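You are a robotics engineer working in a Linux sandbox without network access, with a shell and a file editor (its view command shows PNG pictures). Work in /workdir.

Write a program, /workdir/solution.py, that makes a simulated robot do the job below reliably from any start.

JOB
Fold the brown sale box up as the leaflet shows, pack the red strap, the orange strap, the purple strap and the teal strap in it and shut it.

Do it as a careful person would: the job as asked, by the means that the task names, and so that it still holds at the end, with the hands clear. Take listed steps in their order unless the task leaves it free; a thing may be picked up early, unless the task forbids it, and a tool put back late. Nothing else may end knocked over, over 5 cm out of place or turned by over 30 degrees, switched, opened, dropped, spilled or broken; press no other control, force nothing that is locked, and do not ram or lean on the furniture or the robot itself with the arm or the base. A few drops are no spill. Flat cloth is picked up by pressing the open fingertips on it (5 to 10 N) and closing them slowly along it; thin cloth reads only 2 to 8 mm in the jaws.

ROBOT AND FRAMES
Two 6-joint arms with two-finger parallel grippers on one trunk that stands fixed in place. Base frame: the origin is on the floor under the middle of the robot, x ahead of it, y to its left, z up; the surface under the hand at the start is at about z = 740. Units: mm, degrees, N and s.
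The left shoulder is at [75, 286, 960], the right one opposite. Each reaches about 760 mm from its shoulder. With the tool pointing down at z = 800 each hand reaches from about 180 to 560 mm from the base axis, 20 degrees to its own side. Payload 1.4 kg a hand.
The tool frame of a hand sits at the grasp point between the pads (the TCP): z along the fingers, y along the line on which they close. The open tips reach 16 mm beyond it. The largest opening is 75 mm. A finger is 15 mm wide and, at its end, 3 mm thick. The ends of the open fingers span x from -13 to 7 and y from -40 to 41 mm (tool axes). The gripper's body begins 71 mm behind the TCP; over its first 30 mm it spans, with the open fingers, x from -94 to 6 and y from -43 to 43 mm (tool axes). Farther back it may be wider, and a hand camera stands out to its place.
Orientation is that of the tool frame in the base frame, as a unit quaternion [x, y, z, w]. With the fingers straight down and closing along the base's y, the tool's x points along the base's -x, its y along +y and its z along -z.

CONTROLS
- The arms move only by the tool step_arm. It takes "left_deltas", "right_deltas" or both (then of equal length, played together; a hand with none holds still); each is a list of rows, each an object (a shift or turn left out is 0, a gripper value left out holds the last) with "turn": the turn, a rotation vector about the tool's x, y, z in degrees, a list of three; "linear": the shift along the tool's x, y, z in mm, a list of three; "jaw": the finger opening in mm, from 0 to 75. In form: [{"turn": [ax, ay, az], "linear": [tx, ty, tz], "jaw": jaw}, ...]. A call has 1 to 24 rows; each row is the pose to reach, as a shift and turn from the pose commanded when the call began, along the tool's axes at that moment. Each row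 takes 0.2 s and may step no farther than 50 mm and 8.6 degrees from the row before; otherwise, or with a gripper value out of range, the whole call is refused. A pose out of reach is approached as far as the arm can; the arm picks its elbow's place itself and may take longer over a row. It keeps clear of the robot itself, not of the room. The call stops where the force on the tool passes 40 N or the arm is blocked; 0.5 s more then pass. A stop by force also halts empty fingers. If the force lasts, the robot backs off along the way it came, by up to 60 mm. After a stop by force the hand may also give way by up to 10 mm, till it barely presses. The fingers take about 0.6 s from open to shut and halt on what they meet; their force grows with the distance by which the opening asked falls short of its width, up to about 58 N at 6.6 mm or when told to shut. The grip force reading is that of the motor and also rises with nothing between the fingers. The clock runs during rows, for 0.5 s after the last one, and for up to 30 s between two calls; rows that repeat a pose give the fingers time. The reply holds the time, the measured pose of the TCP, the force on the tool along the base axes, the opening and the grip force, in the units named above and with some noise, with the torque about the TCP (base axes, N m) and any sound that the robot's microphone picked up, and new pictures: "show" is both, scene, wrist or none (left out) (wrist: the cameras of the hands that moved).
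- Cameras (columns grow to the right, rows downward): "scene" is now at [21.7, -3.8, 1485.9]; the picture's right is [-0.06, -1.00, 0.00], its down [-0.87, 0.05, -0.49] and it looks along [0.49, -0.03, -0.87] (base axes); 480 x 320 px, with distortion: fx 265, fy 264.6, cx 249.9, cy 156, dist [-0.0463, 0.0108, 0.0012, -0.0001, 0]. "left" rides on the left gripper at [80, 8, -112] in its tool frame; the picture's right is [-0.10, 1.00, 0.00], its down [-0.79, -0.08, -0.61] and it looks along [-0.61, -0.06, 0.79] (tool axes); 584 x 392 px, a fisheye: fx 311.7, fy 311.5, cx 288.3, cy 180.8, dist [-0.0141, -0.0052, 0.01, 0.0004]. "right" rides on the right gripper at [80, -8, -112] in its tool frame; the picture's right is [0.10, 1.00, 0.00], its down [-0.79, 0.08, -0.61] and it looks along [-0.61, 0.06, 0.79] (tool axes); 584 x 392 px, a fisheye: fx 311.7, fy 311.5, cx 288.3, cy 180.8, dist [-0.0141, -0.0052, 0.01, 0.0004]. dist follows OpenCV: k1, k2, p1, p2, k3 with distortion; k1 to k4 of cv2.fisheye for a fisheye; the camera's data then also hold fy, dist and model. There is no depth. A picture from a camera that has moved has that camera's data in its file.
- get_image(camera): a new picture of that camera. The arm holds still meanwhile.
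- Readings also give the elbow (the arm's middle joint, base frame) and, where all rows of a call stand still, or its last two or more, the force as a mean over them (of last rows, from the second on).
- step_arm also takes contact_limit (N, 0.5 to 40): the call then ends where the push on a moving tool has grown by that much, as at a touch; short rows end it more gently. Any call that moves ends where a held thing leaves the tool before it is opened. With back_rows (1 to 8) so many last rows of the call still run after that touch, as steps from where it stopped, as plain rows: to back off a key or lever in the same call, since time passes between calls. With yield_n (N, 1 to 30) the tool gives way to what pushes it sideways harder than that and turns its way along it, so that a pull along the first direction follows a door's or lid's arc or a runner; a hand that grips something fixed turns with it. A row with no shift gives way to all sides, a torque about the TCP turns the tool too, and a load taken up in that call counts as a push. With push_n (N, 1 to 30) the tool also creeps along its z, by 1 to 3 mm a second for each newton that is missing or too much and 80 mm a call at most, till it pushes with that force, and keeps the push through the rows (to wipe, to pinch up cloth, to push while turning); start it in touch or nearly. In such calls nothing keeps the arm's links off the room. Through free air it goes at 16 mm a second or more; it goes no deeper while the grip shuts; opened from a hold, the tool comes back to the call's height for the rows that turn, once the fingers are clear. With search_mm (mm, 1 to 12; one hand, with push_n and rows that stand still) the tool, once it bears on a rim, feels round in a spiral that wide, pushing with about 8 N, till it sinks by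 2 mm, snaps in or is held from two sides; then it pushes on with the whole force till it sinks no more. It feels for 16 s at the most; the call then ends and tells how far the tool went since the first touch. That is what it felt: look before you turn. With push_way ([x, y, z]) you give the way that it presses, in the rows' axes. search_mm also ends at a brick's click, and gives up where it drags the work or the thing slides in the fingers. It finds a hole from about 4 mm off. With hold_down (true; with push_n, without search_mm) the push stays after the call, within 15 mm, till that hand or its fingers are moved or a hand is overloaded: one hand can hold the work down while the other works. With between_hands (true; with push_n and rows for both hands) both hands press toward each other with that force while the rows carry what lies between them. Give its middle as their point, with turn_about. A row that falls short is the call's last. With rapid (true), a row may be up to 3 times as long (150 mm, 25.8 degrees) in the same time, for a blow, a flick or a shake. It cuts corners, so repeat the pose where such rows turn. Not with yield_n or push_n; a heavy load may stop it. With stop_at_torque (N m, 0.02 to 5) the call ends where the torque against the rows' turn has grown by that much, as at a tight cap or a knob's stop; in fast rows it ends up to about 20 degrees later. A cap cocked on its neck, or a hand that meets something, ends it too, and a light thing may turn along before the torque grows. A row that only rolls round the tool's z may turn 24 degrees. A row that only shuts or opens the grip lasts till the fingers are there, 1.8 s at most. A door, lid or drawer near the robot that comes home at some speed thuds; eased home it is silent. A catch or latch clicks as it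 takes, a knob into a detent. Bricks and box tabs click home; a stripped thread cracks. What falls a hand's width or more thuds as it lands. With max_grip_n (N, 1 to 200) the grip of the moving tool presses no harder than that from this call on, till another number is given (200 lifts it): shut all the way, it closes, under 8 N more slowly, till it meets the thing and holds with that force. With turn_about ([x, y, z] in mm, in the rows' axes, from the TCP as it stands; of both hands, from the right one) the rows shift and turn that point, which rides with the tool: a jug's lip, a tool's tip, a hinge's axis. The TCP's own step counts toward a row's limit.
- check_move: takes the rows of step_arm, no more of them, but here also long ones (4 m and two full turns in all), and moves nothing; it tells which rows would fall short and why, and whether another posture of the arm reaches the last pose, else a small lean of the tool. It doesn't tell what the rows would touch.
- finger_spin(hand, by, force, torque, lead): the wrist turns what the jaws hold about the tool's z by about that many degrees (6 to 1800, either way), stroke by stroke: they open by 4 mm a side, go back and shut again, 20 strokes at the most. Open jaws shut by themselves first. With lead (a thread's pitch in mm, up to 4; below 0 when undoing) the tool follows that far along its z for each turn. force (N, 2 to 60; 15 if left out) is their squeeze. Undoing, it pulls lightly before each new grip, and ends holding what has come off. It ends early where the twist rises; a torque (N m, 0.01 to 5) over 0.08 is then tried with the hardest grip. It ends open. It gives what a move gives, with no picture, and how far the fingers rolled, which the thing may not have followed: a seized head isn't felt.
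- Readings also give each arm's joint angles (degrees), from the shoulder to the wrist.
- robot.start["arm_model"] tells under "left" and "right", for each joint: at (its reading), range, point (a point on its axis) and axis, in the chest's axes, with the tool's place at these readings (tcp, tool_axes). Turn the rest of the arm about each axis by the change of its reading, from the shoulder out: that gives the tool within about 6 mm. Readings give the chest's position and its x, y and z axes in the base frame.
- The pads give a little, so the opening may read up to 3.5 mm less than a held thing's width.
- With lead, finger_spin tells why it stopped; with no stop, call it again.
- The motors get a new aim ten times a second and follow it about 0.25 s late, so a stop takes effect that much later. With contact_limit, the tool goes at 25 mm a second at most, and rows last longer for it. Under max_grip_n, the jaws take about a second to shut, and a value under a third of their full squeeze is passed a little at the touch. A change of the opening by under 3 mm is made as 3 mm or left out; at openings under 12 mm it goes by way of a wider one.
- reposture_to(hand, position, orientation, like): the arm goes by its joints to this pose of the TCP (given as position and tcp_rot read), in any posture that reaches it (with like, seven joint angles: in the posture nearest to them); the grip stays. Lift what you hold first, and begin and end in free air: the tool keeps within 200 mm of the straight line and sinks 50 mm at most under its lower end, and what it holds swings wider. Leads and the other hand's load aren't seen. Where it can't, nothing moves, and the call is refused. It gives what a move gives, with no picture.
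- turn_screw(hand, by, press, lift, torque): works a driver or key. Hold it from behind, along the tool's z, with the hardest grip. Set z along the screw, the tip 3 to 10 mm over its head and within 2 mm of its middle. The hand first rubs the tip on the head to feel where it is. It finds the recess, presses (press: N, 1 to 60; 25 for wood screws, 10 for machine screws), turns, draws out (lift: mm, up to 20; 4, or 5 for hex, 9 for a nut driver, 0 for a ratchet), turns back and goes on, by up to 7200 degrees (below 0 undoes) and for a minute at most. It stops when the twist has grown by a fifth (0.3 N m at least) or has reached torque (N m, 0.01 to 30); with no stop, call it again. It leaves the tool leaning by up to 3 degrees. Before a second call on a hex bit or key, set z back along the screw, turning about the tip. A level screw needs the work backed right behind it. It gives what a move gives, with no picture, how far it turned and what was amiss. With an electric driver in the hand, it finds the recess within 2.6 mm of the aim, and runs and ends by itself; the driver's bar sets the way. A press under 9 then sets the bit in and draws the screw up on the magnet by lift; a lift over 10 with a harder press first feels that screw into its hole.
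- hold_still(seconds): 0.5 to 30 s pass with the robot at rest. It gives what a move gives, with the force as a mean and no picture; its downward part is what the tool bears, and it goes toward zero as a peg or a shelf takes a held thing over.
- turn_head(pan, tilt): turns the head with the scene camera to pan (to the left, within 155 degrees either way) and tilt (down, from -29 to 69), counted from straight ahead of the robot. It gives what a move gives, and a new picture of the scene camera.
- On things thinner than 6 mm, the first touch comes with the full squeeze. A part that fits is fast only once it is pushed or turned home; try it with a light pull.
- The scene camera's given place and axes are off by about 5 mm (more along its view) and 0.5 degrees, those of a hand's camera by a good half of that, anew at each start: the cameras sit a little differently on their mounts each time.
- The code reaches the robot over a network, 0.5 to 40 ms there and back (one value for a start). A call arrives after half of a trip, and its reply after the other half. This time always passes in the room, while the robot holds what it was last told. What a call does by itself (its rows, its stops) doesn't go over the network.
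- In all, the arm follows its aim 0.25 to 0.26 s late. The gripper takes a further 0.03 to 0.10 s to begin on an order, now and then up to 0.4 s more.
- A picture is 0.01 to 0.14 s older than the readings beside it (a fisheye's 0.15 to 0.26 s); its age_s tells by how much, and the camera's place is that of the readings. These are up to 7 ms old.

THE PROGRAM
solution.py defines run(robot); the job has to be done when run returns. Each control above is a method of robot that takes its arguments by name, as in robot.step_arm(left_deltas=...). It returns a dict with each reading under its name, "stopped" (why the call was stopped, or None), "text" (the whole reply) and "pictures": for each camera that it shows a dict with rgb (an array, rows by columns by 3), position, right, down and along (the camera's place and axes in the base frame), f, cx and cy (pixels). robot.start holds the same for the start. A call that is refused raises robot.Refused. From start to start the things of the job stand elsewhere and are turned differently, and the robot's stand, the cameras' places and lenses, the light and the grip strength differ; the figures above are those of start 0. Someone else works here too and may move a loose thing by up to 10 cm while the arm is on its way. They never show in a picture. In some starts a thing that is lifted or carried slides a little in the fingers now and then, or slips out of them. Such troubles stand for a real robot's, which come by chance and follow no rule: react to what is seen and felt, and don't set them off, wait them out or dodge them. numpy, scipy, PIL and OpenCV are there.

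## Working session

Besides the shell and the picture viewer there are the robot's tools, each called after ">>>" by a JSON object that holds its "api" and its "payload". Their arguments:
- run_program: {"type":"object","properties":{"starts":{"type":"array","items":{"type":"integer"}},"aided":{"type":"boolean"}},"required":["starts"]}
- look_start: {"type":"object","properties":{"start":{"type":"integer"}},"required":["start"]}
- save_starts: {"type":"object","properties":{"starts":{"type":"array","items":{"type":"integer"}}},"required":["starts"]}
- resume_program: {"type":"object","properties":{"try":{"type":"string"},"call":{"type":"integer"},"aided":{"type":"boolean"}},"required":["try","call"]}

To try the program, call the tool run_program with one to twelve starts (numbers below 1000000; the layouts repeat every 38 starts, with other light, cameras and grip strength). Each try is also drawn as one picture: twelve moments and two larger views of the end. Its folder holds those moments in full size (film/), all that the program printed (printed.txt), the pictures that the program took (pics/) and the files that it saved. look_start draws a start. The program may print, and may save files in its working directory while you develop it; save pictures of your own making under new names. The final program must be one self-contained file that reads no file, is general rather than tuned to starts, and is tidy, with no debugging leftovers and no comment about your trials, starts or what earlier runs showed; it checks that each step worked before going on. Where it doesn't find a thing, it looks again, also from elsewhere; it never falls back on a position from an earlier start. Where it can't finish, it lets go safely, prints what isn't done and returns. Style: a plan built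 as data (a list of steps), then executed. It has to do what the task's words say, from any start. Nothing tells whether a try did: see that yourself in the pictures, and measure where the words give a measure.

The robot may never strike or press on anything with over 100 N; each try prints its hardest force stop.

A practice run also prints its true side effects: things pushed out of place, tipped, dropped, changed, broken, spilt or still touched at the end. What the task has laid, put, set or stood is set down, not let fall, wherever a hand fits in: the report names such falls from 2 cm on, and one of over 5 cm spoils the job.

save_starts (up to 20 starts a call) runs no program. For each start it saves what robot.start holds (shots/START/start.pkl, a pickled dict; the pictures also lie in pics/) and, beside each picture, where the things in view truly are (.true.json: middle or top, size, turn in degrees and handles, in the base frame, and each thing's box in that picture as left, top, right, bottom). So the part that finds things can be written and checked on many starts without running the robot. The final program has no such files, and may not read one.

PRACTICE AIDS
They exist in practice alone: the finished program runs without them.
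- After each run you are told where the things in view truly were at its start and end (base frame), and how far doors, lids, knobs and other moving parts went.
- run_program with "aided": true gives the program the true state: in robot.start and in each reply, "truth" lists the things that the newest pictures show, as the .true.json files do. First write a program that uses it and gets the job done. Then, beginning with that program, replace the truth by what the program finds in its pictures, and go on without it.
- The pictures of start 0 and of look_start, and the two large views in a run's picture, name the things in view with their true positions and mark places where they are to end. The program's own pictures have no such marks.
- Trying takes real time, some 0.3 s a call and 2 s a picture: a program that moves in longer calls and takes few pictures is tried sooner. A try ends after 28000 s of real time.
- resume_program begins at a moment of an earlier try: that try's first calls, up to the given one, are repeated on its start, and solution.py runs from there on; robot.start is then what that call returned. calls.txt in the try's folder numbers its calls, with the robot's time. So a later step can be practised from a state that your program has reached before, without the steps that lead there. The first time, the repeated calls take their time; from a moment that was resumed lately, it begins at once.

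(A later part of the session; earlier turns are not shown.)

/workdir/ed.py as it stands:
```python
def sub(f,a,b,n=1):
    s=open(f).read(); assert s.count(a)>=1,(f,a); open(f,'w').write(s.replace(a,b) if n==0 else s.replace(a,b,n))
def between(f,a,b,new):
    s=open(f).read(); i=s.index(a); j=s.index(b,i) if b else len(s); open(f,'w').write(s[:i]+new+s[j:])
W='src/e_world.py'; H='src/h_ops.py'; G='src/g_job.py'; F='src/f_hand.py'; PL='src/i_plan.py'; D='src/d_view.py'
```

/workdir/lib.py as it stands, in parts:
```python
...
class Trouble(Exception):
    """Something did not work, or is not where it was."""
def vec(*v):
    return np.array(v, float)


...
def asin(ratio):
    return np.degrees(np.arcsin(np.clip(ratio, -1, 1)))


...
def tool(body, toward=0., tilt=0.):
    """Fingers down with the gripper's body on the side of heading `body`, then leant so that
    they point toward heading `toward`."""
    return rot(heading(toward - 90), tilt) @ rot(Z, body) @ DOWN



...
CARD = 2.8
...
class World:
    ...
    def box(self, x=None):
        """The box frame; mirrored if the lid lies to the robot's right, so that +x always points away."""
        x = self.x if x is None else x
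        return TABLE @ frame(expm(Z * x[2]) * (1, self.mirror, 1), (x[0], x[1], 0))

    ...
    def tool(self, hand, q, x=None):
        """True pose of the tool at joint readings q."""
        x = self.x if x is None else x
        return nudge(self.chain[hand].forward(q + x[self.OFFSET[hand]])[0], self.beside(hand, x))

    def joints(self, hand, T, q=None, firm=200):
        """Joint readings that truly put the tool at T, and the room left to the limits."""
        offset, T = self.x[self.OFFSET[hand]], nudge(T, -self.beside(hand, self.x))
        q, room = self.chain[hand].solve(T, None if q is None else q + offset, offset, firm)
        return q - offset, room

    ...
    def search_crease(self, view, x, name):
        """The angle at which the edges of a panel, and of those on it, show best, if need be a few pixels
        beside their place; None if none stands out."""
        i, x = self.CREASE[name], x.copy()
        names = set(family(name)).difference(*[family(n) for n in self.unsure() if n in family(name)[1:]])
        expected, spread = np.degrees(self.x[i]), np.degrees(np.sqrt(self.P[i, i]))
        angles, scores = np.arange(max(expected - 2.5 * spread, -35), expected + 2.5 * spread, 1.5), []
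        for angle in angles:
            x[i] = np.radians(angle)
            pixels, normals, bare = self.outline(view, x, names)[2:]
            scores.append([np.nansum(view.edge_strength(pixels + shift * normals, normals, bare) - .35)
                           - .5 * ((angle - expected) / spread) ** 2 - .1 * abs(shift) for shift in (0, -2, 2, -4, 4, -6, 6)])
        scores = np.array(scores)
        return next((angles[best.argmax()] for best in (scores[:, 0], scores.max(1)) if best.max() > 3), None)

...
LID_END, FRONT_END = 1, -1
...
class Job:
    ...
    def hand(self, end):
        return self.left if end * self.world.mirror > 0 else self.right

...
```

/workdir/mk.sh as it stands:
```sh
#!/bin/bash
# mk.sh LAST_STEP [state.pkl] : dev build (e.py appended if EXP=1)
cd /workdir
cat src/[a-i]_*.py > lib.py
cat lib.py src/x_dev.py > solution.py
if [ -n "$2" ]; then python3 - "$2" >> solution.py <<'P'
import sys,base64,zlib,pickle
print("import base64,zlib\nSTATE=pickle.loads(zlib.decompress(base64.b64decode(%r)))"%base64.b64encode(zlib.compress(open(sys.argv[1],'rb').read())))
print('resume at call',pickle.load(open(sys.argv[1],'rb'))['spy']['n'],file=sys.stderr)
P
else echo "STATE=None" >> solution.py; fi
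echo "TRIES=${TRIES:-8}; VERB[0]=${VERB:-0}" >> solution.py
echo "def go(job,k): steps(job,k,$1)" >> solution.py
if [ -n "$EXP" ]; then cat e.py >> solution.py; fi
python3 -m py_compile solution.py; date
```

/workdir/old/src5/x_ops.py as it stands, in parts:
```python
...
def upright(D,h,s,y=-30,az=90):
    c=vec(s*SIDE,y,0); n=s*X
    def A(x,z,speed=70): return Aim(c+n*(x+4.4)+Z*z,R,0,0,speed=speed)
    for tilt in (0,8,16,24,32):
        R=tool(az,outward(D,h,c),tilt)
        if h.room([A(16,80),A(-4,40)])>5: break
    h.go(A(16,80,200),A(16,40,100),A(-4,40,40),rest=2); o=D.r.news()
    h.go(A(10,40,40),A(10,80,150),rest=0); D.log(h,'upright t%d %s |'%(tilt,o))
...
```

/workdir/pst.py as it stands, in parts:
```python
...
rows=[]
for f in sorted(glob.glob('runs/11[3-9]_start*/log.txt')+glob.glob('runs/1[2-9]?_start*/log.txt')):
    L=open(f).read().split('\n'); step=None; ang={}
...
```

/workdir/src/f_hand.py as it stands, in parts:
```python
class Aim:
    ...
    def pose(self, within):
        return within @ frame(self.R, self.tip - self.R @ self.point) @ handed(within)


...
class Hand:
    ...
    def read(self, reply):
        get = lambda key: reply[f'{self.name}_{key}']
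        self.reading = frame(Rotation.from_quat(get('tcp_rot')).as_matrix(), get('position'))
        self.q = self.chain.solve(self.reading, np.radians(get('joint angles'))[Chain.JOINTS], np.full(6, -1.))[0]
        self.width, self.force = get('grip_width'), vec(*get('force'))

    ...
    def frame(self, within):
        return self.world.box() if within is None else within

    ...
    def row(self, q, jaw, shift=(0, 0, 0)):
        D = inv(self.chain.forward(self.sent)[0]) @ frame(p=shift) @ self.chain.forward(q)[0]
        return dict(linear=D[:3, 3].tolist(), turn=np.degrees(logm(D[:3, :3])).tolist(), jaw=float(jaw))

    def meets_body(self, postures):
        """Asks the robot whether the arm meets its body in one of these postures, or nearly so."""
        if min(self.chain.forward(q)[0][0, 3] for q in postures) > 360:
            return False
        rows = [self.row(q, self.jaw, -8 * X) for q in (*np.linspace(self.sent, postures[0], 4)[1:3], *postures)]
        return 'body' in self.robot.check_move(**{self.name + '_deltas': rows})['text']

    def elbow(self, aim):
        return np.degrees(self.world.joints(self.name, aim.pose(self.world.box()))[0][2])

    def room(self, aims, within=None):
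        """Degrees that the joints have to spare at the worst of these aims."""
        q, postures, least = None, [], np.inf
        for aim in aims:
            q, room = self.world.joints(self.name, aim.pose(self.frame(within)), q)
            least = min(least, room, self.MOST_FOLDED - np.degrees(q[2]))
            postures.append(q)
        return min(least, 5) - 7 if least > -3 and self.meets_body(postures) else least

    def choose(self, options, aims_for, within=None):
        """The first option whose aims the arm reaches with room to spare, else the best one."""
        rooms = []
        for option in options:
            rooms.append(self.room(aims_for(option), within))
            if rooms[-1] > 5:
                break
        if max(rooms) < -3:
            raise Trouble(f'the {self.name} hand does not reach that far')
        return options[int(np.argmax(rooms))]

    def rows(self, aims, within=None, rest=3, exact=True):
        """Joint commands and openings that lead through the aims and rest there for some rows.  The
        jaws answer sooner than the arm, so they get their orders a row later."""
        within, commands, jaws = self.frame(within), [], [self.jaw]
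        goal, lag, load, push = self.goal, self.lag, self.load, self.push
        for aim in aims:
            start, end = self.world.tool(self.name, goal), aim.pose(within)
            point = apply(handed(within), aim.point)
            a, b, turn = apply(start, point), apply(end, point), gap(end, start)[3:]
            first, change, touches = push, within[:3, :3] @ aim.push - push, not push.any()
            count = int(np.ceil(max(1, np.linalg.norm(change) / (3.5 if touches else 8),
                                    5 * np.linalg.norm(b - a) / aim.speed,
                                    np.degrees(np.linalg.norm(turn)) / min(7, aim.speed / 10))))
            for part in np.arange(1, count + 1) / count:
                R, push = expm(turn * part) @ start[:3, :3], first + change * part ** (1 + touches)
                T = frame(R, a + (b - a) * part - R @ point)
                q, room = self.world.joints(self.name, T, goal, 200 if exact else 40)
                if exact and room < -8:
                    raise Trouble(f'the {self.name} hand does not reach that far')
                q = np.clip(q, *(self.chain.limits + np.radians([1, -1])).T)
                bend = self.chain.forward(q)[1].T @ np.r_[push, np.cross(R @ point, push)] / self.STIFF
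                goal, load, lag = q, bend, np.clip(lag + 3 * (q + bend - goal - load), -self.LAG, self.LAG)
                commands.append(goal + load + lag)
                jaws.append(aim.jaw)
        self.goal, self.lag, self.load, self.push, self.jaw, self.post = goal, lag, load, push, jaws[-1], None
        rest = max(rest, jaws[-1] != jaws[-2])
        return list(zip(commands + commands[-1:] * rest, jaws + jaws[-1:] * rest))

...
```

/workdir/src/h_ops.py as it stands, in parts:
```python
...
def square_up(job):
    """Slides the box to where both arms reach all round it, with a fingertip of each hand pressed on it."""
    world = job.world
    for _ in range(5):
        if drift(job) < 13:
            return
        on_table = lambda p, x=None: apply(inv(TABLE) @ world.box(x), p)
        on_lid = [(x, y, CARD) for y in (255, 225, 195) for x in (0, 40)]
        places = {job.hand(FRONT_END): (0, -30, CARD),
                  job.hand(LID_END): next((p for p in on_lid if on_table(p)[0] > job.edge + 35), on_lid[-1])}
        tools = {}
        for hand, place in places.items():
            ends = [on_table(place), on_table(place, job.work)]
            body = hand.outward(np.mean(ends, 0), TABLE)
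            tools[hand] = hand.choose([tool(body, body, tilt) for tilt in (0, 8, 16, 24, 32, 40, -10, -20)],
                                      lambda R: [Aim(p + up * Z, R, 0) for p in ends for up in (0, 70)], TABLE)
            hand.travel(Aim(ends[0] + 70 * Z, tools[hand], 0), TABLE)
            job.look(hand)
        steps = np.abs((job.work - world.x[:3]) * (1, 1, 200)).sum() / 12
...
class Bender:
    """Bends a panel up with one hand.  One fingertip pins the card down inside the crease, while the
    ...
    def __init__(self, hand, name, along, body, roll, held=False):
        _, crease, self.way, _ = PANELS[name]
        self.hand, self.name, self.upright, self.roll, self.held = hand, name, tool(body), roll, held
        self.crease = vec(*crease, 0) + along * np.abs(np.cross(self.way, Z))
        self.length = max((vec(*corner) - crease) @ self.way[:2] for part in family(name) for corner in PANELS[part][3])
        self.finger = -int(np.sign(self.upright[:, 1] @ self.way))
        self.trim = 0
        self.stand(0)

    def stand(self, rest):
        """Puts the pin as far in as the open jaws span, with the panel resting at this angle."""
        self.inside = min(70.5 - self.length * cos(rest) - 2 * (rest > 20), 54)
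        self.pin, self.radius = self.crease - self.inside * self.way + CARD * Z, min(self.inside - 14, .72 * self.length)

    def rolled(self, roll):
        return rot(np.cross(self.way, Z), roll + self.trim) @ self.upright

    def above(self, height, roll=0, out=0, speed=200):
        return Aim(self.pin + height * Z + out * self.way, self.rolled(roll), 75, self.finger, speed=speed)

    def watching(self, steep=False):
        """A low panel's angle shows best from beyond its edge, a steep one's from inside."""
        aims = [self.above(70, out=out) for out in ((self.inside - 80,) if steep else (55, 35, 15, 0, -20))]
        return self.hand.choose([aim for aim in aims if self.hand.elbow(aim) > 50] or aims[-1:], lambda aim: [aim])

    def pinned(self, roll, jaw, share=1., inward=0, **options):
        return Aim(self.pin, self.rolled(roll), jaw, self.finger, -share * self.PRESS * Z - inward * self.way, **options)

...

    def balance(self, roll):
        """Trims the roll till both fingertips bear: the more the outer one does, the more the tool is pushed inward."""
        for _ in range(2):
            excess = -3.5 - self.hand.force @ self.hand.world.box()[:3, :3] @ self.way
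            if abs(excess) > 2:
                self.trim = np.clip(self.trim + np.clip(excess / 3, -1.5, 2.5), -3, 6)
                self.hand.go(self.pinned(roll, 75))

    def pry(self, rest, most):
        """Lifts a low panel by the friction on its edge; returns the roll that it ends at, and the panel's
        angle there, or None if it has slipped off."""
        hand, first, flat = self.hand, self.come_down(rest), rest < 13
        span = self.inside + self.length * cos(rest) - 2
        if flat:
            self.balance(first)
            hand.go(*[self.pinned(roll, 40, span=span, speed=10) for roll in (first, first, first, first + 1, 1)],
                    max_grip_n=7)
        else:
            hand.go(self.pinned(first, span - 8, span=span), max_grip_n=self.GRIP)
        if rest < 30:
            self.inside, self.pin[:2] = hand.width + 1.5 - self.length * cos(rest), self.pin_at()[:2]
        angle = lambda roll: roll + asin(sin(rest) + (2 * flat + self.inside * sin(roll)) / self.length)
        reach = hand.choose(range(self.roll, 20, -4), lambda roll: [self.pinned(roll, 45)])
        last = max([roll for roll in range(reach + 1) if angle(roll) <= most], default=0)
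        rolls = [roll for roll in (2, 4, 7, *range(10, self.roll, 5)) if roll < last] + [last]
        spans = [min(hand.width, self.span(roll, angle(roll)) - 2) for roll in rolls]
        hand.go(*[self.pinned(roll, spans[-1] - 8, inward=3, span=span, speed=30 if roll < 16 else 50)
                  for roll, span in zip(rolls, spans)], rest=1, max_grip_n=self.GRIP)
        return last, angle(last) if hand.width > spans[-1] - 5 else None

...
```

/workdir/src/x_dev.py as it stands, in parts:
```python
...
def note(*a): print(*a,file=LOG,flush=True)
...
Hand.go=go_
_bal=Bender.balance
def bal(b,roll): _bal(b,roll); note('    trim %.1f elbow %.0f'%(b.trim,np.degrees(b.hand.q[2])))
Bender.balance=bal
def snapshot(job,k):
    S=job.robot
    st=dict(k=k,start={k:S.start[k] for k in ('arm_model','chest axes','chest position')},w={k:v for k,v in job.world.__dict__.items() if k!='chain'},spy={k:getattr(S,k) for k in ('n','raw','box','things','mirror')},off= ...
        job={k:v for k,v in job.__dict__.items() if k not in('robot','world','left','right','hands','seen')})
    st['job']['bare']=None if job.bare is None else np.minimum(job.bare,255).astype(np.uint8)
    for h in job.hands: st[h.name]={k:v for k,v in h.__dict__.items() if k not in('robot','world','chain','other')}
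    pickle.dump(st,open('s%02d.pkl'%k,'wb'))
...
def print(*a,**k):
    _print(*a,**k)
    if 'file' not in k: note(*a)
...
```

```bash
cd /workdir; python3 - <<'E'
s=open('pst.py').read().replace("glob.glob('runs/11[3-9]_start*/log.txt')+glob.glob('runs/1[2-9]?_start*/log.txt')","glob.glob('runs/%s_start*/log.txt'%sys.argv[1])")
E
cat > lg.sh <<'E'
#!/bin/bash
# lg.sh RUNDIR FIRST [LAST] : log of these steps
awk -v a="$2" -v b="${3:-$2}" '/^== /{k=$2} k>=a&&k<=b' /workdir/runs/$1/log.txt | sed 's/\[ */[/g; s/  */ /g; s/\. / /g; s/\.\]/]/g' | cut -c1-${W:-150}
E
W=260 ./lg.sh 120_start3 2 | head -30; ./lg.sh 120_start10 3 | head -70
```

```text
== 2 slide the blank within reach | call 60 t96 
 v7 r 0.94 box [319.8 -59.9 20.9] err [-0.2 1.1 0.9] 
 v8 l 0.95 box [320.9 -59.2 20.9] err [0.9 1.8 0.9] 
 !! left hand OOR: row 5 (row 5: the arm would meet the robot's body; short by 6.0 mm and 1.0 degrees)
Trouble in "slide the blank within reach": left hand out of reach, approached as far as the arm can: row 5 (row 5: the arm would meet the robot's body; short by 6.0 mm and 1.0 degrees)
 v9 s 0.96 box [321.6 -59.8 20.8] err [1.6 1.2 0.8] 
 v10 r 0.95 box [320 -58.5 20.7] err [0 2.5 0.7] 
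 v11 l 0.95 box [321.4 -58.2 21 ] err [1.4 2.8 1 ] 
 !! left hand OOR: row 5 (row 5: the arm would meet the robot's body; short by 6.0 mm and 1.0 degrees)
Trouble in "slide the blank within reach": left hand out of reach, approached as far as the arm can: row 5 (row 5: the arm would meet the robot's body; short by 6.0 mm and 1.0 degrees)
 v12 s 0.96 box [321.7 -59.7 20.8] err [1.7 1.3 0.8] 
 v13 r 0.95 box [321.1 -59.2 20.7] err [1.1 1.8 0.7] 
 v14 l 0.95 box [320.8 -59.5 20.8] err [0.8 1.5 0.8] 
 !! left hand OOR: row 5 (row 5: the arm would meet the robot's body; short by 6.0 mm and 1.0 degrees)
Trouble in "slide the blank within reach": left hand out of reach, approached as far as the arm can: row 5 (row 5: the arm would meet the robot's body; short by 6.0 mm and 1.0 degrees)
 v15 s 0.96 box [321.8 -59.9 20.8] err [1.8 1.1 0.8] 
 v16 r 0.93 box [321.3 -59.5 20.8] err [1.3 1.5 0.8] 
 v17 l 0.94 box [320.2 -59.1 20.9] err [0.2 1.9 0.9] 
 !! left hand OOR: row 5 (row 5: the arm would meet the robot's body; short by 7.0 mm and 1.0 degrees)
Trouble in "slide the blank within reach": left hand out of reach, approached as far as the arm can: row 5 (row 5: the arm would meet the robot's body; short by 7.0 mm and 1.0 degrees)
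 v18 s 0.96 box [321.8 -59.7 20.8] err [1.8 1.3 -0.2] 
 v19 r 0.95 box [320.7 -59.9 20.6] err [0.7 1.1 -0.4] 
 v20 l 0.96 box [321.8 -59.3 21.1] err [1.8 1.7 0.1] 
 !! left hand OOR: row 5 (row 5: the arm would meet the robot's body; short by 8.0 mm and 1.0 degrees)
Trouble in "slide the blank within reach": left hand out of reach, approached as far as the arm can: row 5 (row 5: the arm would meet the robot's body; short by 8.0 mm and 1.0 degrees)
 v21 s 0.96 box [322.1 -60.1 20.8] err [1.1 0.9 -0.2] 
 v22 r 0.94 box [322.3 -59.4 20.8] err [1.3 1.6 -0.2] 
 v23 l 0.96 box [321.7 -59.7 21 ] err [0.7 1.3 -0 ] 
 !! left hand OOR: row 5 (row 5: the arm would meet the robot's body; short by 8.0 mm and 1.0 degrees)
Trouble in "slide the blank within reach": left hand out of reach, approached as far as the arm can: row 5 (row 5: the arm would meet the robot's body; short by 8.0 mm and 1.0 degrees)
== 3 fold the far side up | call 48 t89 
 v11 r 1.00 box [397.2 25.5 -2.1] err [1.2 1.5 -0.1] 
 55 r d[-2.1 3.2 -3.7] F[3 -2 16] w74 g0 
 v12 l 0.99 box [396.8 24.7 -2.3] err [1.8 0.7 -0.3] 
 v13 l 0.99 box [397.4 24.3 -2.1] err [2.4 0.3 -0.1] 
 64 l d[-5.8 -2.7 -3.9] F[-5 2 29] w74 g0 
 trim 0.0 elbow 16
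 65 l d[-1.3 -0.8 -3.8] F[2 1 24] w67 g8 S+ 4
 66 l d[-8.2 -1.3 -5.6] F[3 2 24] w49 g0 S+ 11
 67 l d[1.8 -0.6 2.2] F[-5 -4 -0] w75 g0 S+ 13
 v14 l 1.00/0.88 box [397.1 24.4 -2.1] err [2.1 0.4 -0.1] S+ -6(13) 
 v15 l 0.93 box [398 23.6 -2.1] err [3 -0.4 -0.1] | off: S+ -6(13)
 72 l d[-1.8 -0.6 -6.9] F[-6 -1 28] w74 g0 
 73 l d[-1.9 -0.2 -6.8] F[-2 -0 25] w74 g0 
 trim 0.8 elbow 15
 74 l d[-4.2 1.1 -6.3] F[5 2 24] w68 g6 S+ 19
 75 l d[-1.3 -0.4 -6.9] F[8 2 22] w51 g0 S+ 73
 76 l d[1.9 -0.8 2 ] F[-4 -3 0] w75 g0 S+ 35
 v16 l 0.96/0.88 box [398.1 24.6 -1.8] err [3.1 0.6 0.2] S+ -17(35) 
 v17 l 0.97 box [397.8 23.8 -1.7] err [2.8 -0.2 0.3] | off: S+ -17(35)
 84 l d[1.4 1.6 -6 ] F[-6 -1 28] w75 g0 
 85 l d[1.1 2 -5 ] F[1 1 25] w75 g0 
 86 l d[2.8 2 -5.4] F[-7 -1 27] w74 g0 
 trim 0.0 elbow 18
 87 l d[4.9 1.7 -4.5] F[1 1 24] w41 g3 S+ 60
 88 l d[-11.4 -0.7 -9.6] F[4 2 25] w32 g0 S+ 108
 89 l d[1.8 -1.1 -0.2] F[-4 -1 0] w75 g0 S+ 54
 v18 l 1.00/0.86 box [396.7 25.6 -1.6] err [1.7 1.6 0.4] S+ -36(54) 
 v19 l 0.89 box [393.4 23.2 -1.6] err [-1.6 -0.8 0.4] | off: S+ -36(54)
 97 l d[2.4 -0.4 -1.9] F[2 2 29] w75 g0 
 98 l d[6.2 -1.3 0.1] F[-10 -3 27] w74 g0 
 99 l d[5 -0.7 -0.4] F[3 3 26] w75 g0 
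 trim 0.6 elbow 42
 100 l d[4.7 -0.2 -0.1] F[2 2 26] w40 g1 S+ 80
 101 l d[-10.1 -2.1 -5.2] F[1 1 28] w31 g0 S+ 124
 102 l d[2.1 0.3 1.5] F[-3 -2 1] w75 g0 S+ 64
 v20 l 0.96/0.87 box [396.8 22.5 -1.7] err [1.8 -1.5 0.3] S+ -35(64) 
 v21 l 0.87 box [391.5 20.2 -1.6] err [-3.5 -3.8 0.4] | off: S+ -36(64)
 110 l d[4.1 1.2 1 ] F[-0 -1 29] w75 g0 
 111 l d[6 -0.5 1.6] F[-2 -1 28] w75 g0 
 trim -0.5 elbow 40
 112 l d[6.3 0.6 2.2] F[-2 -1 27] w40 g1 S+ 84
 113 l d[-10.4 -2 -3.5] F[1 -0 28] w31 g0 S+ 126
 114 l d[1.1 -0.6 0.9] F[-4 -3 1] w75 g0 S+ 70
 v22 l 0.94/0.84 box [393.6 20.3 -1.7] err [-1.4 -3.7 0.3] S+ -36(70) 
 v23 l 0.86 box [388.6 18 -1.8] err [-6.4 -6 0.2] | off: S+ -36(70)
 122 l d[4.3 2 2.3] F[1 0 30] w75 g0 
 123 l d[8.4 0.9 4 ] F[-9 -3 29] w74 g0 
 124 l d[6.5 1.2 3.3] F[3 2 27] w75 g0 
 trim -0.1 elbow 43
 125 l d[6.9 0.9 3.6] F[2 1 26] w40 g4 S+ 90
 126 l d[-9.5 -0.9 -2.3] F[1 0 28] w31 g0 S+ 130
 127 l d[2.6 -0.1 1.7] F[-4 -2 1] w75 g0 S+ 73
 v24 l 0.88/0.86 box [393.1 17.9 -1.8] err [-1.9 -6.1 0.2] S+ -36(73) 
 v25 l 0.79 box [386.9 15.7 -2.1] err [-8.1 -8.3 -0.1] | off: S+ -36(73)
 135 l d[8.9 -1.4 4.2] F[3 1 30] w75 g0 
 136 l d[11.8 -2.2 5.4] F[-3 -2 30] w75 g0 
 trim -1.6 elbow 39
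 137 l d[9.8 -1.2 5 ] F[2 1 27] w40 g5 S+ 90
 138 l d[-8 -2.5 -1.2] F[1 2 30] w31 g0 S+ 130
 139 l d[0.3 -0.4 1.4] F[-5 -3 -1] w75 g0 S+ 74
 v26 l 0.92/0.84 box [391.2 15.8 -1.8] err [-3.8 -8.2 0.2] S+ -33(74) 
 v27 l 0.75 box [385.3 16.8 -1.7] err [-9.7 -7.2 0.3] | off: S+ -34(74)
 147 l d[7.7 1.3 5.6] F[2 1 31] w75 g0 
 148 l d[11.1 -0.4 6.5] F[-8 -3 29] w74 g0 
 149 l d[9.6 -0.5 6.3] F[3 2 27] w75 g0 
 trim -1.3 elbow 47
 150 l d[8.6 0.5 6.1] F[1 2 27] w45 g8 S+ 93
 151 l d[-7.8 -1.4 -0.2] F[2 1 28] w36 g0 S+ 129
 152 l d[0.3 -0.3 0.8] F[-5 -3 0] w75 g0 S+ 70
```

```bash
cd /workdir; cat > pst.py <<'E'
import re,glob,sys,numpy as np
# one line per flat pry
def P(l):
    m=re.match(r'\s+\d+ (\w) d\[(.*?)\] F\[(.*?)\] w(\d+) g(-?\d+)(.*)',l)
    return m and (np.array(m[2].split(),float),np.array(m[3].split(),float),int(m[4]),int(m[5]),m[6])
rows=[]
for f in sorted(sum((glob.glob('runs/%s_start*/log.txt'%a) for a in sys.argv[1:]),[])):
    L=open(f).read().split('\n')
    for i,l in enumerate(L):
        m=re.match(r'== (\d+)',l)
        if m: step=int(m[1]); continue
        m=re.match(r'\s+trim (\S+) elbow (\d+)',l)
        if not m: continue
        key,ax,sg={3:('S+',0,1),4:('S-',0,-1),5:('T',1,-1),13:('FL',1,1),14:('W+',0,1),15:('W-',0,-1)}[step]
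        pre=[]
        for k in range(i-1,0,-1):
            p=P(L[k])
            if L[k].startswith('  v'): break
            if p and p[1][2]>12: pre.insert(0,p)
        nx=[q for q in map(P,L[i+1:i+7]) if q][:2]
        if len(nx)<2: continue
        A=lambda p:(lambda a:int(a[1]) if a else None)(re.search(re.escape(key)+r' (-?\d+)',p[4]))
        a1=A(nx[0]) or 0; a2=A(nx[1]); a2=a1 if a2 is None else a2
        rows.append((key,f[5:-8],float(m[1]),int(m[2]),'/'.join('%.0f'%(sg*p[1][ax]) for p in pre),sg*pre[-1][0][ax],pre[-1][0][2],sg*(nx[0][0][ax]-pre[-1][0][ax]),nx[0][2],a1,a2))
for r in sorted(rows,key=lambda r:(r[0],r[-1])): print('%s %-11s trim%5.1f el%3d Fout %-10s out%5.1f z%5.1f slide%5.1f w%d a1 %2d a2 %d'%r)
E
python3 pst.py 120; grep -c chk runs/120*/log.txt
```

```text
FL 120_start10 trim  0.8 el113 Fout -6/-3      out  3.1 z -4.2 slide  3.0 w65 a1  8 a2 62
FL 120_start24 trim  0.0 el 83 Fout -3         out  3.9 z -2.9 slide -2.1 w69 a1  3 a2 66
FL 120_start12 trim  0.0 el 87 Fout -3         out  3.6 z -3.7 slide -2.8 w71 a1  4 a2 67
FL 120_start8  trim  0.0 el 94 Fout -5         out  3.5 z -2.8 slide -1.8 w70 a1  4 a2 78
FL 120_start5  trim  0.8 el103 Fout -6/-2      out  2.0 z -2.7 slide -1.8 w71 a1  5 a2 80
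S+ 120_start10 trim  0.0 el 16 Fout -5         out -5.8 z -3.9 slide  4.5 w67 a1  4 a2 11
S+ 120_start12 trim -0.6 el 45 Fout -6/2/-10   out  4.5 z -2.5 slide  2.7 w59 a1  5 a2 20
S+ 120_start24 trim  0.0 el 44 Fout -3         out  1.8 z -5.3 slide  1.6 w64 a1  5 a2 24
S+ 120_start5  trim  1.0 el 44 Fout -11/1/-11  out  1.1 z  0.7 slide  1.6 w63 a1  6 a2 59
S+ 120_start8  trim  1.0 el 60 Fout -6/-4      out  1.5 z -3.6 slide -3.0 w68 a1  6 a2 64
S+ 120_start10 trim  0.8 el 15 Fout -6/-2      out -1.9 z -6.8 slide -2.3 w68 a1 19 a2 73
S+ 120_start10 trim  0.0 el 18 Fout -6/1/-7    out  2.8 z -5.4 slide  2.1 w41 a1 60 a2 108
S+ 120_start10 trim  0.6 el 42 Fout 2/-10/3    out  5.0 z -0.4 slide -0.3 w40 a1 80 a2 124
S+ 120_start10 trim -0.5 el 40 Fout -0/-2      out  6.0 z  1.6 slide  0.3 w40 a1 84 a2 126
S+ 120_start10 trim -0.8 el 52 Fout 3/-8/2     out  8.0 z  7.3 slide -0.9 w51 a1 95 a2 128
S+ 120_start10 trim -1.3 el 47 Fout 2/-8/3     out  9.6 z  6.3 slide -1.0 w45 a1 93 a2 129
S+ 120_start10 trim -0.1 el 43 Fout 1/-9/3     out  6.5 z  3.3 slide  0.4 w40 a1 90 a2 130
S+ 120_start10 trim -1.6 el 39 Fout 3/-3       out 11.8 z  5.4 slide -2.0 w40 a1 90 a2 130
S+ 120_start10 trim -0.9 el 44 Fout 0/-9/4     out 10.5 z  7.2 slide  0.6 w40 a1 89 a2 130
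S- 120_start10 trim  0.0 el110 Fout -2         out  4.7 z -4.2 slide -2.7 w72 a1  8 a2 50
S- 120_start5  trim -0.8 el123 Fout -6/2/-7    out  8.4 z  0.2 slide -0.1 w66 a1  4 a2 50
S- 120_start24 trim -1.2 el122 Fout 0/-2       out  7.0 z -3.7 slide -2.2 w70 a1  7 a2 55
S- 120_start12 trim -1.6 el126 Fout -1/-1/-1   out  7.8 z -2.7 slide -2.3 w70 a1  7 a2 57
S- 120_start8  trim -0.3 el124 Fout -7/1/-9    out  7.5 z -2.1 slide -1.6 w67 a1  4 a2 57
T 120_start5  trim  0.0 el109 Fout -5         out  4.1 z -2.2 slide -2.2 w72 a1  2 a2 7
T 120_start12 trim  0.0 el106 Fout -5         out  3.0 z -3.3 slide -2.0 w70 a1  2 a2 10
T 120_start8  trim  0.0 el115 Fout -4         out  4.3 z -3.6 slide -2.2 w70 a1  3 a2 10
T 120_start10 trim  0.0 el107 Fout -4         out  3.3 z -3.8 slide -2.7 w71 a1  2 a2 11
T 120_start24 trim  1.0 el108 Fout -6/-3      out  2.8 z -3.7 slide -2.3 w71 a1  3 a2 14
W+ 120_start24 trim  1.5 el 39 Fout -8/-2      out  1.5 z -2.5 slide  1.7 w68 a1  9 a2 0
W+ 120_start5  trim -0.0 el 64 Fout -8/3/-10   out  3.4 z -3.0 slide  0.1 w63 a1  5 a2 0
W+ 120_start24 trim  1.5 el 40 Fout -4         out  0.4 z -2.0 slide  3.0 w69 a1  9 a2 3
W+ 120_start12 trim  0.0 el 17 Fout -5         out  1.7 z -4.0 slide  4.3 w64 a1  7 a2 7
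W+ 120_start24 trim  2.4 el 43 Fout 2/-10/2    out  1.2 z -0.9 slide  2.1 w69 a1 10 a2 7
W+ 120_start5  trim  0.8 el 65 Fout -9/-1/-11  out  1.0 z -2.1 slide  0.1 w66 a1  6 a2 11
W+ 120_start10 trim  0.0 el 84 Fout -5         out  1.6 z -6.0 slide  2.4 w63 a1  7 a2 14
W+ 120_start8  trim  1.1 el 56 Fout -7/-4      out  1.2 z -2.0 slide -1.8 w68 a1  8 a2 18
W+ 120_start5  trim  0.3 el 66 Fout -7/2/-8    out  5.1 z -3.4 slide -0.3 w63 a1 19 a2 87
W+ 120_start8  trim  1.1 el 59 Fout -2         out -0.5 z -3.6 slide -0.8 w67 a1 28 a2 109
W- 120_start24 trim -2.8 el116 Fout 2/0/0      out  7.5 z -2.2 slide -1.5 w68 a1  8 a2 45
W- 120_start12 trim -1.7 el112 Fout -1/-1/-1   out  5.9 z -3.4 slide -3.1 w69 a1  3 a2 48
W- 120_start8  trim  0.0 el121 Fout -5         out 10.1 z -4.3 slide -2.5 w67 a1  6 a2 55
W- 120_start5  trim  0.3 el123 Fout -9/1/-5    out  7.7 z -2.2 slide -1.8 w69 a1  6 a2 64
W- 120_start10 trim -0.8 el140 Fout -1/-2      out  8.7 z -4.8 slide  4.2 w64 a1  7 a2 67
runs/120_start10/log.txt:0
runs/120_start12/log.txt:0
runs/120_start24/log.txt:0
runs/120_start3/log.txt:1
runs/120_start5/log.txt:3
runs/120_start8/log.txt:1
```

```bash
cd /workdir; python3 - <<'E'
from ed import *
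between(H,"    def balance(","    def pry(","")
sub(H,"            self.balance(first)\n","")
sub(H,"""(first, first, first, first + 1, 1)],
                    max_grip_n=7)""","(first, first, first + 1, 1)], max_grip_n=7)")
sub(H,"roll + self.trim)","roll)")
sub(H,"""        self.trim = 0
        self.stand(0)
""","""        self.stand(0)
        for tilt in (0, 8, 16, 24):
            self.upright = tool(body, body, tilt)
            if hand.elbow(self.above(0)) > 62:
                break
""")
between(H,"    def watching","    def pinned",'''    def watching(self, steep=False):
        """A low panel's angle shows best from beyond its edge, a steep one's from inside."""
        ways = [(0, self.inside - 80)] if steep else [(0, 55), (0, 35), (12, 60), (24, 85), (0, 10), (0, -15)]
        return self.hand.choose([self.above(70, *way) for way in ways], lambda aim: [aim], elbow=45)

''')
between(F,"    def elbow(","    def rows(",'''    def elbow(self, aim, within=None):
        return np.degrees(self.world.joints(self.name, aim.pose(self.frame(within)))[0][2])

    def room(self, aims, within=None, elbow=0):
        """Degrees that the joints have to spare at the worst of these aims."""
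        q, postures, least = None, [], np.inf
        for aim in aims:
            q, room = self.world.joints(self.name, aim.pose(self.frame(within)), q)
            least = min(least, room, self.MOST_FOLDED - np.degrees(q[2]), 5.1 * np.degrees(q[2]) / max(elbow, 1))
            postures.append(q)
        return min(least, 5) - 7 if least > -3 and self.meets_body(postures) else least

    def choose(self, options, aims_for, within=None, elbow=0):
        """The first option whose aims the arm reaches with room to spare, and with the elbow bent so
        far; else the best one."""
        rooms = []
        for option in options:
            rooms.append(self.room(aims_for(option), within, elbow))
            if rooms[-1] > 5:
                break
        if max(rooms) < -3:
            raise Trouble(f'the {self.name} hand does not reach that far')
        return options[int(np.argmax(rooms))]

''')
sub(F,"""        rows = [self.row(q, self.jaw, -8 * X) for q in""","""        margin = vec(-8, -8 * np.sign(self.chain.points[0, 1]), -15)
        rows = [self.row(q, self.jaw, margin) for q in""")
sub(W,"max(expected - 2.5 * spread, -35)","max(expected - 2.5 * spread, -35 if 'ear' in name else -3)")
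between(H,"        on_lid = [(x, y","        tools = {}",'''        on_lid = max([(x, y, CARD) for y in (255, 225, 195) for x in (0, 30, 60)],
                     key=lambda p: min(on_table(p)[0], max(job.edge + 35, 290)))
        places = {job.hand(FRONT_END): (0, -30, CARD), job.hand(LID_END): on_lid}
''')
X='src/x_dev.py'
between(X,"_bal=Bender","def snapshot(","""_cd=Bender.come_down
def cd(b,rest):
    r=_cd(b,rest)
    if rest<13: note('    trim %.1f elbow %.0f'%(asin(np.hypot(*b.upright[:2,2])),np.degrees(b.hand.q[2])))
    return r
Bender.come_down=cd
""")
E
./mk.sh 15; grep chk runs/120*/log.txt | cut -c1-260
```

```text
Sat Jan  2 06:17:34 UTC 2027
runs/120_start3/log.txt:   chk right hand would fall short: row 4 (row 4: the arm would meet the robot's body; short by 30.0 mm and 0.0 degrees; no clear posture reaches the last pose from here; it does with the tool turned by [-13.0, 3.0, -6.0] degrees about 
runs/120_start5/log.txt:   chk right hand would fall short: row 4 (row 4: the arm would meet the robot's body; short by 26.0 mm and 0.0 degrees; no clear posture reaches the last pose from here; it does with the tool turned by [-14.0, 1.0, -5.0] degrees about 
runs/120_start5/log.txt:   chk left hand would fall short: row 4 (row 4: the arm would meet the robot's body; short by 21.0 mm and 0.0 degrees; no clear posture reaches the last pose from here; it does with the tool turned by [-3.0, 15.0, 0.0] degrees about th
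runs/120_start5/log.txt:   chk left hand would fall short: row 4 (row 4: the arm would meet the robot's body; short by 32.0 mm and 0.0 degrees; no clear posture reaches the last pose from here; it does with the tool turned by [-11.0, 9.0, -4.0] degrees about t
runs/120_start8/log.txt:   chk right hand would fall short: row 4 (row 4: the arm would meet the robot's body; short by 36.0 mm and 0.0 degrees; no clear posture reaches the last pose from here; it does with the tool turned by [-8.0, 12.0, -4.0] degrees about 
```

```bash
cd /workdir; python3 - <<'E'
from ed import *
sub(F,"def room(self, aims, within=None, elbow=0):","def room(self, aims, within=None):")
sub(F,", 5.1 * np.degrees(q[2]) / max(elbow, 1))",")")
sub(F,'''within=None, elbow=0):
        """The first option whose aims the arm reaches with room to spare, and with the elbow bent so
        far; else the best one."""''','''within=None):
        """The first option whose aims the arm reaches with room to spare, else the best one."""''')
sub(F,"aims_for(option), within, elbow))","aims_for(option), within))")
sub(F,"""    def elbow(self, aim, within=None):
        return np.degrees(self.world.joints(self.name, aim.pose(self.frame(within)))[0][2])""","""    def elbow(self, aim):
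        return np.degrees(self.world.joints(self.name, aim.pose(self.world.box()))[0][2])""")
sub(H,"""        return self.hand.choose([self.above(70, *way) for way in ways], lambda aim: [aim], elbow=45)""",
"""        aims = [self.above(70, *way) for way in ways]
        return self.hand.choose([aim for aim in aims if self.hand.elbow(aim) > 42] or aims, lambda aim: [aim])""")
E
./mk.sh 21
```

```text
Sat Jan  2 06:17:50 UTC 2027
```

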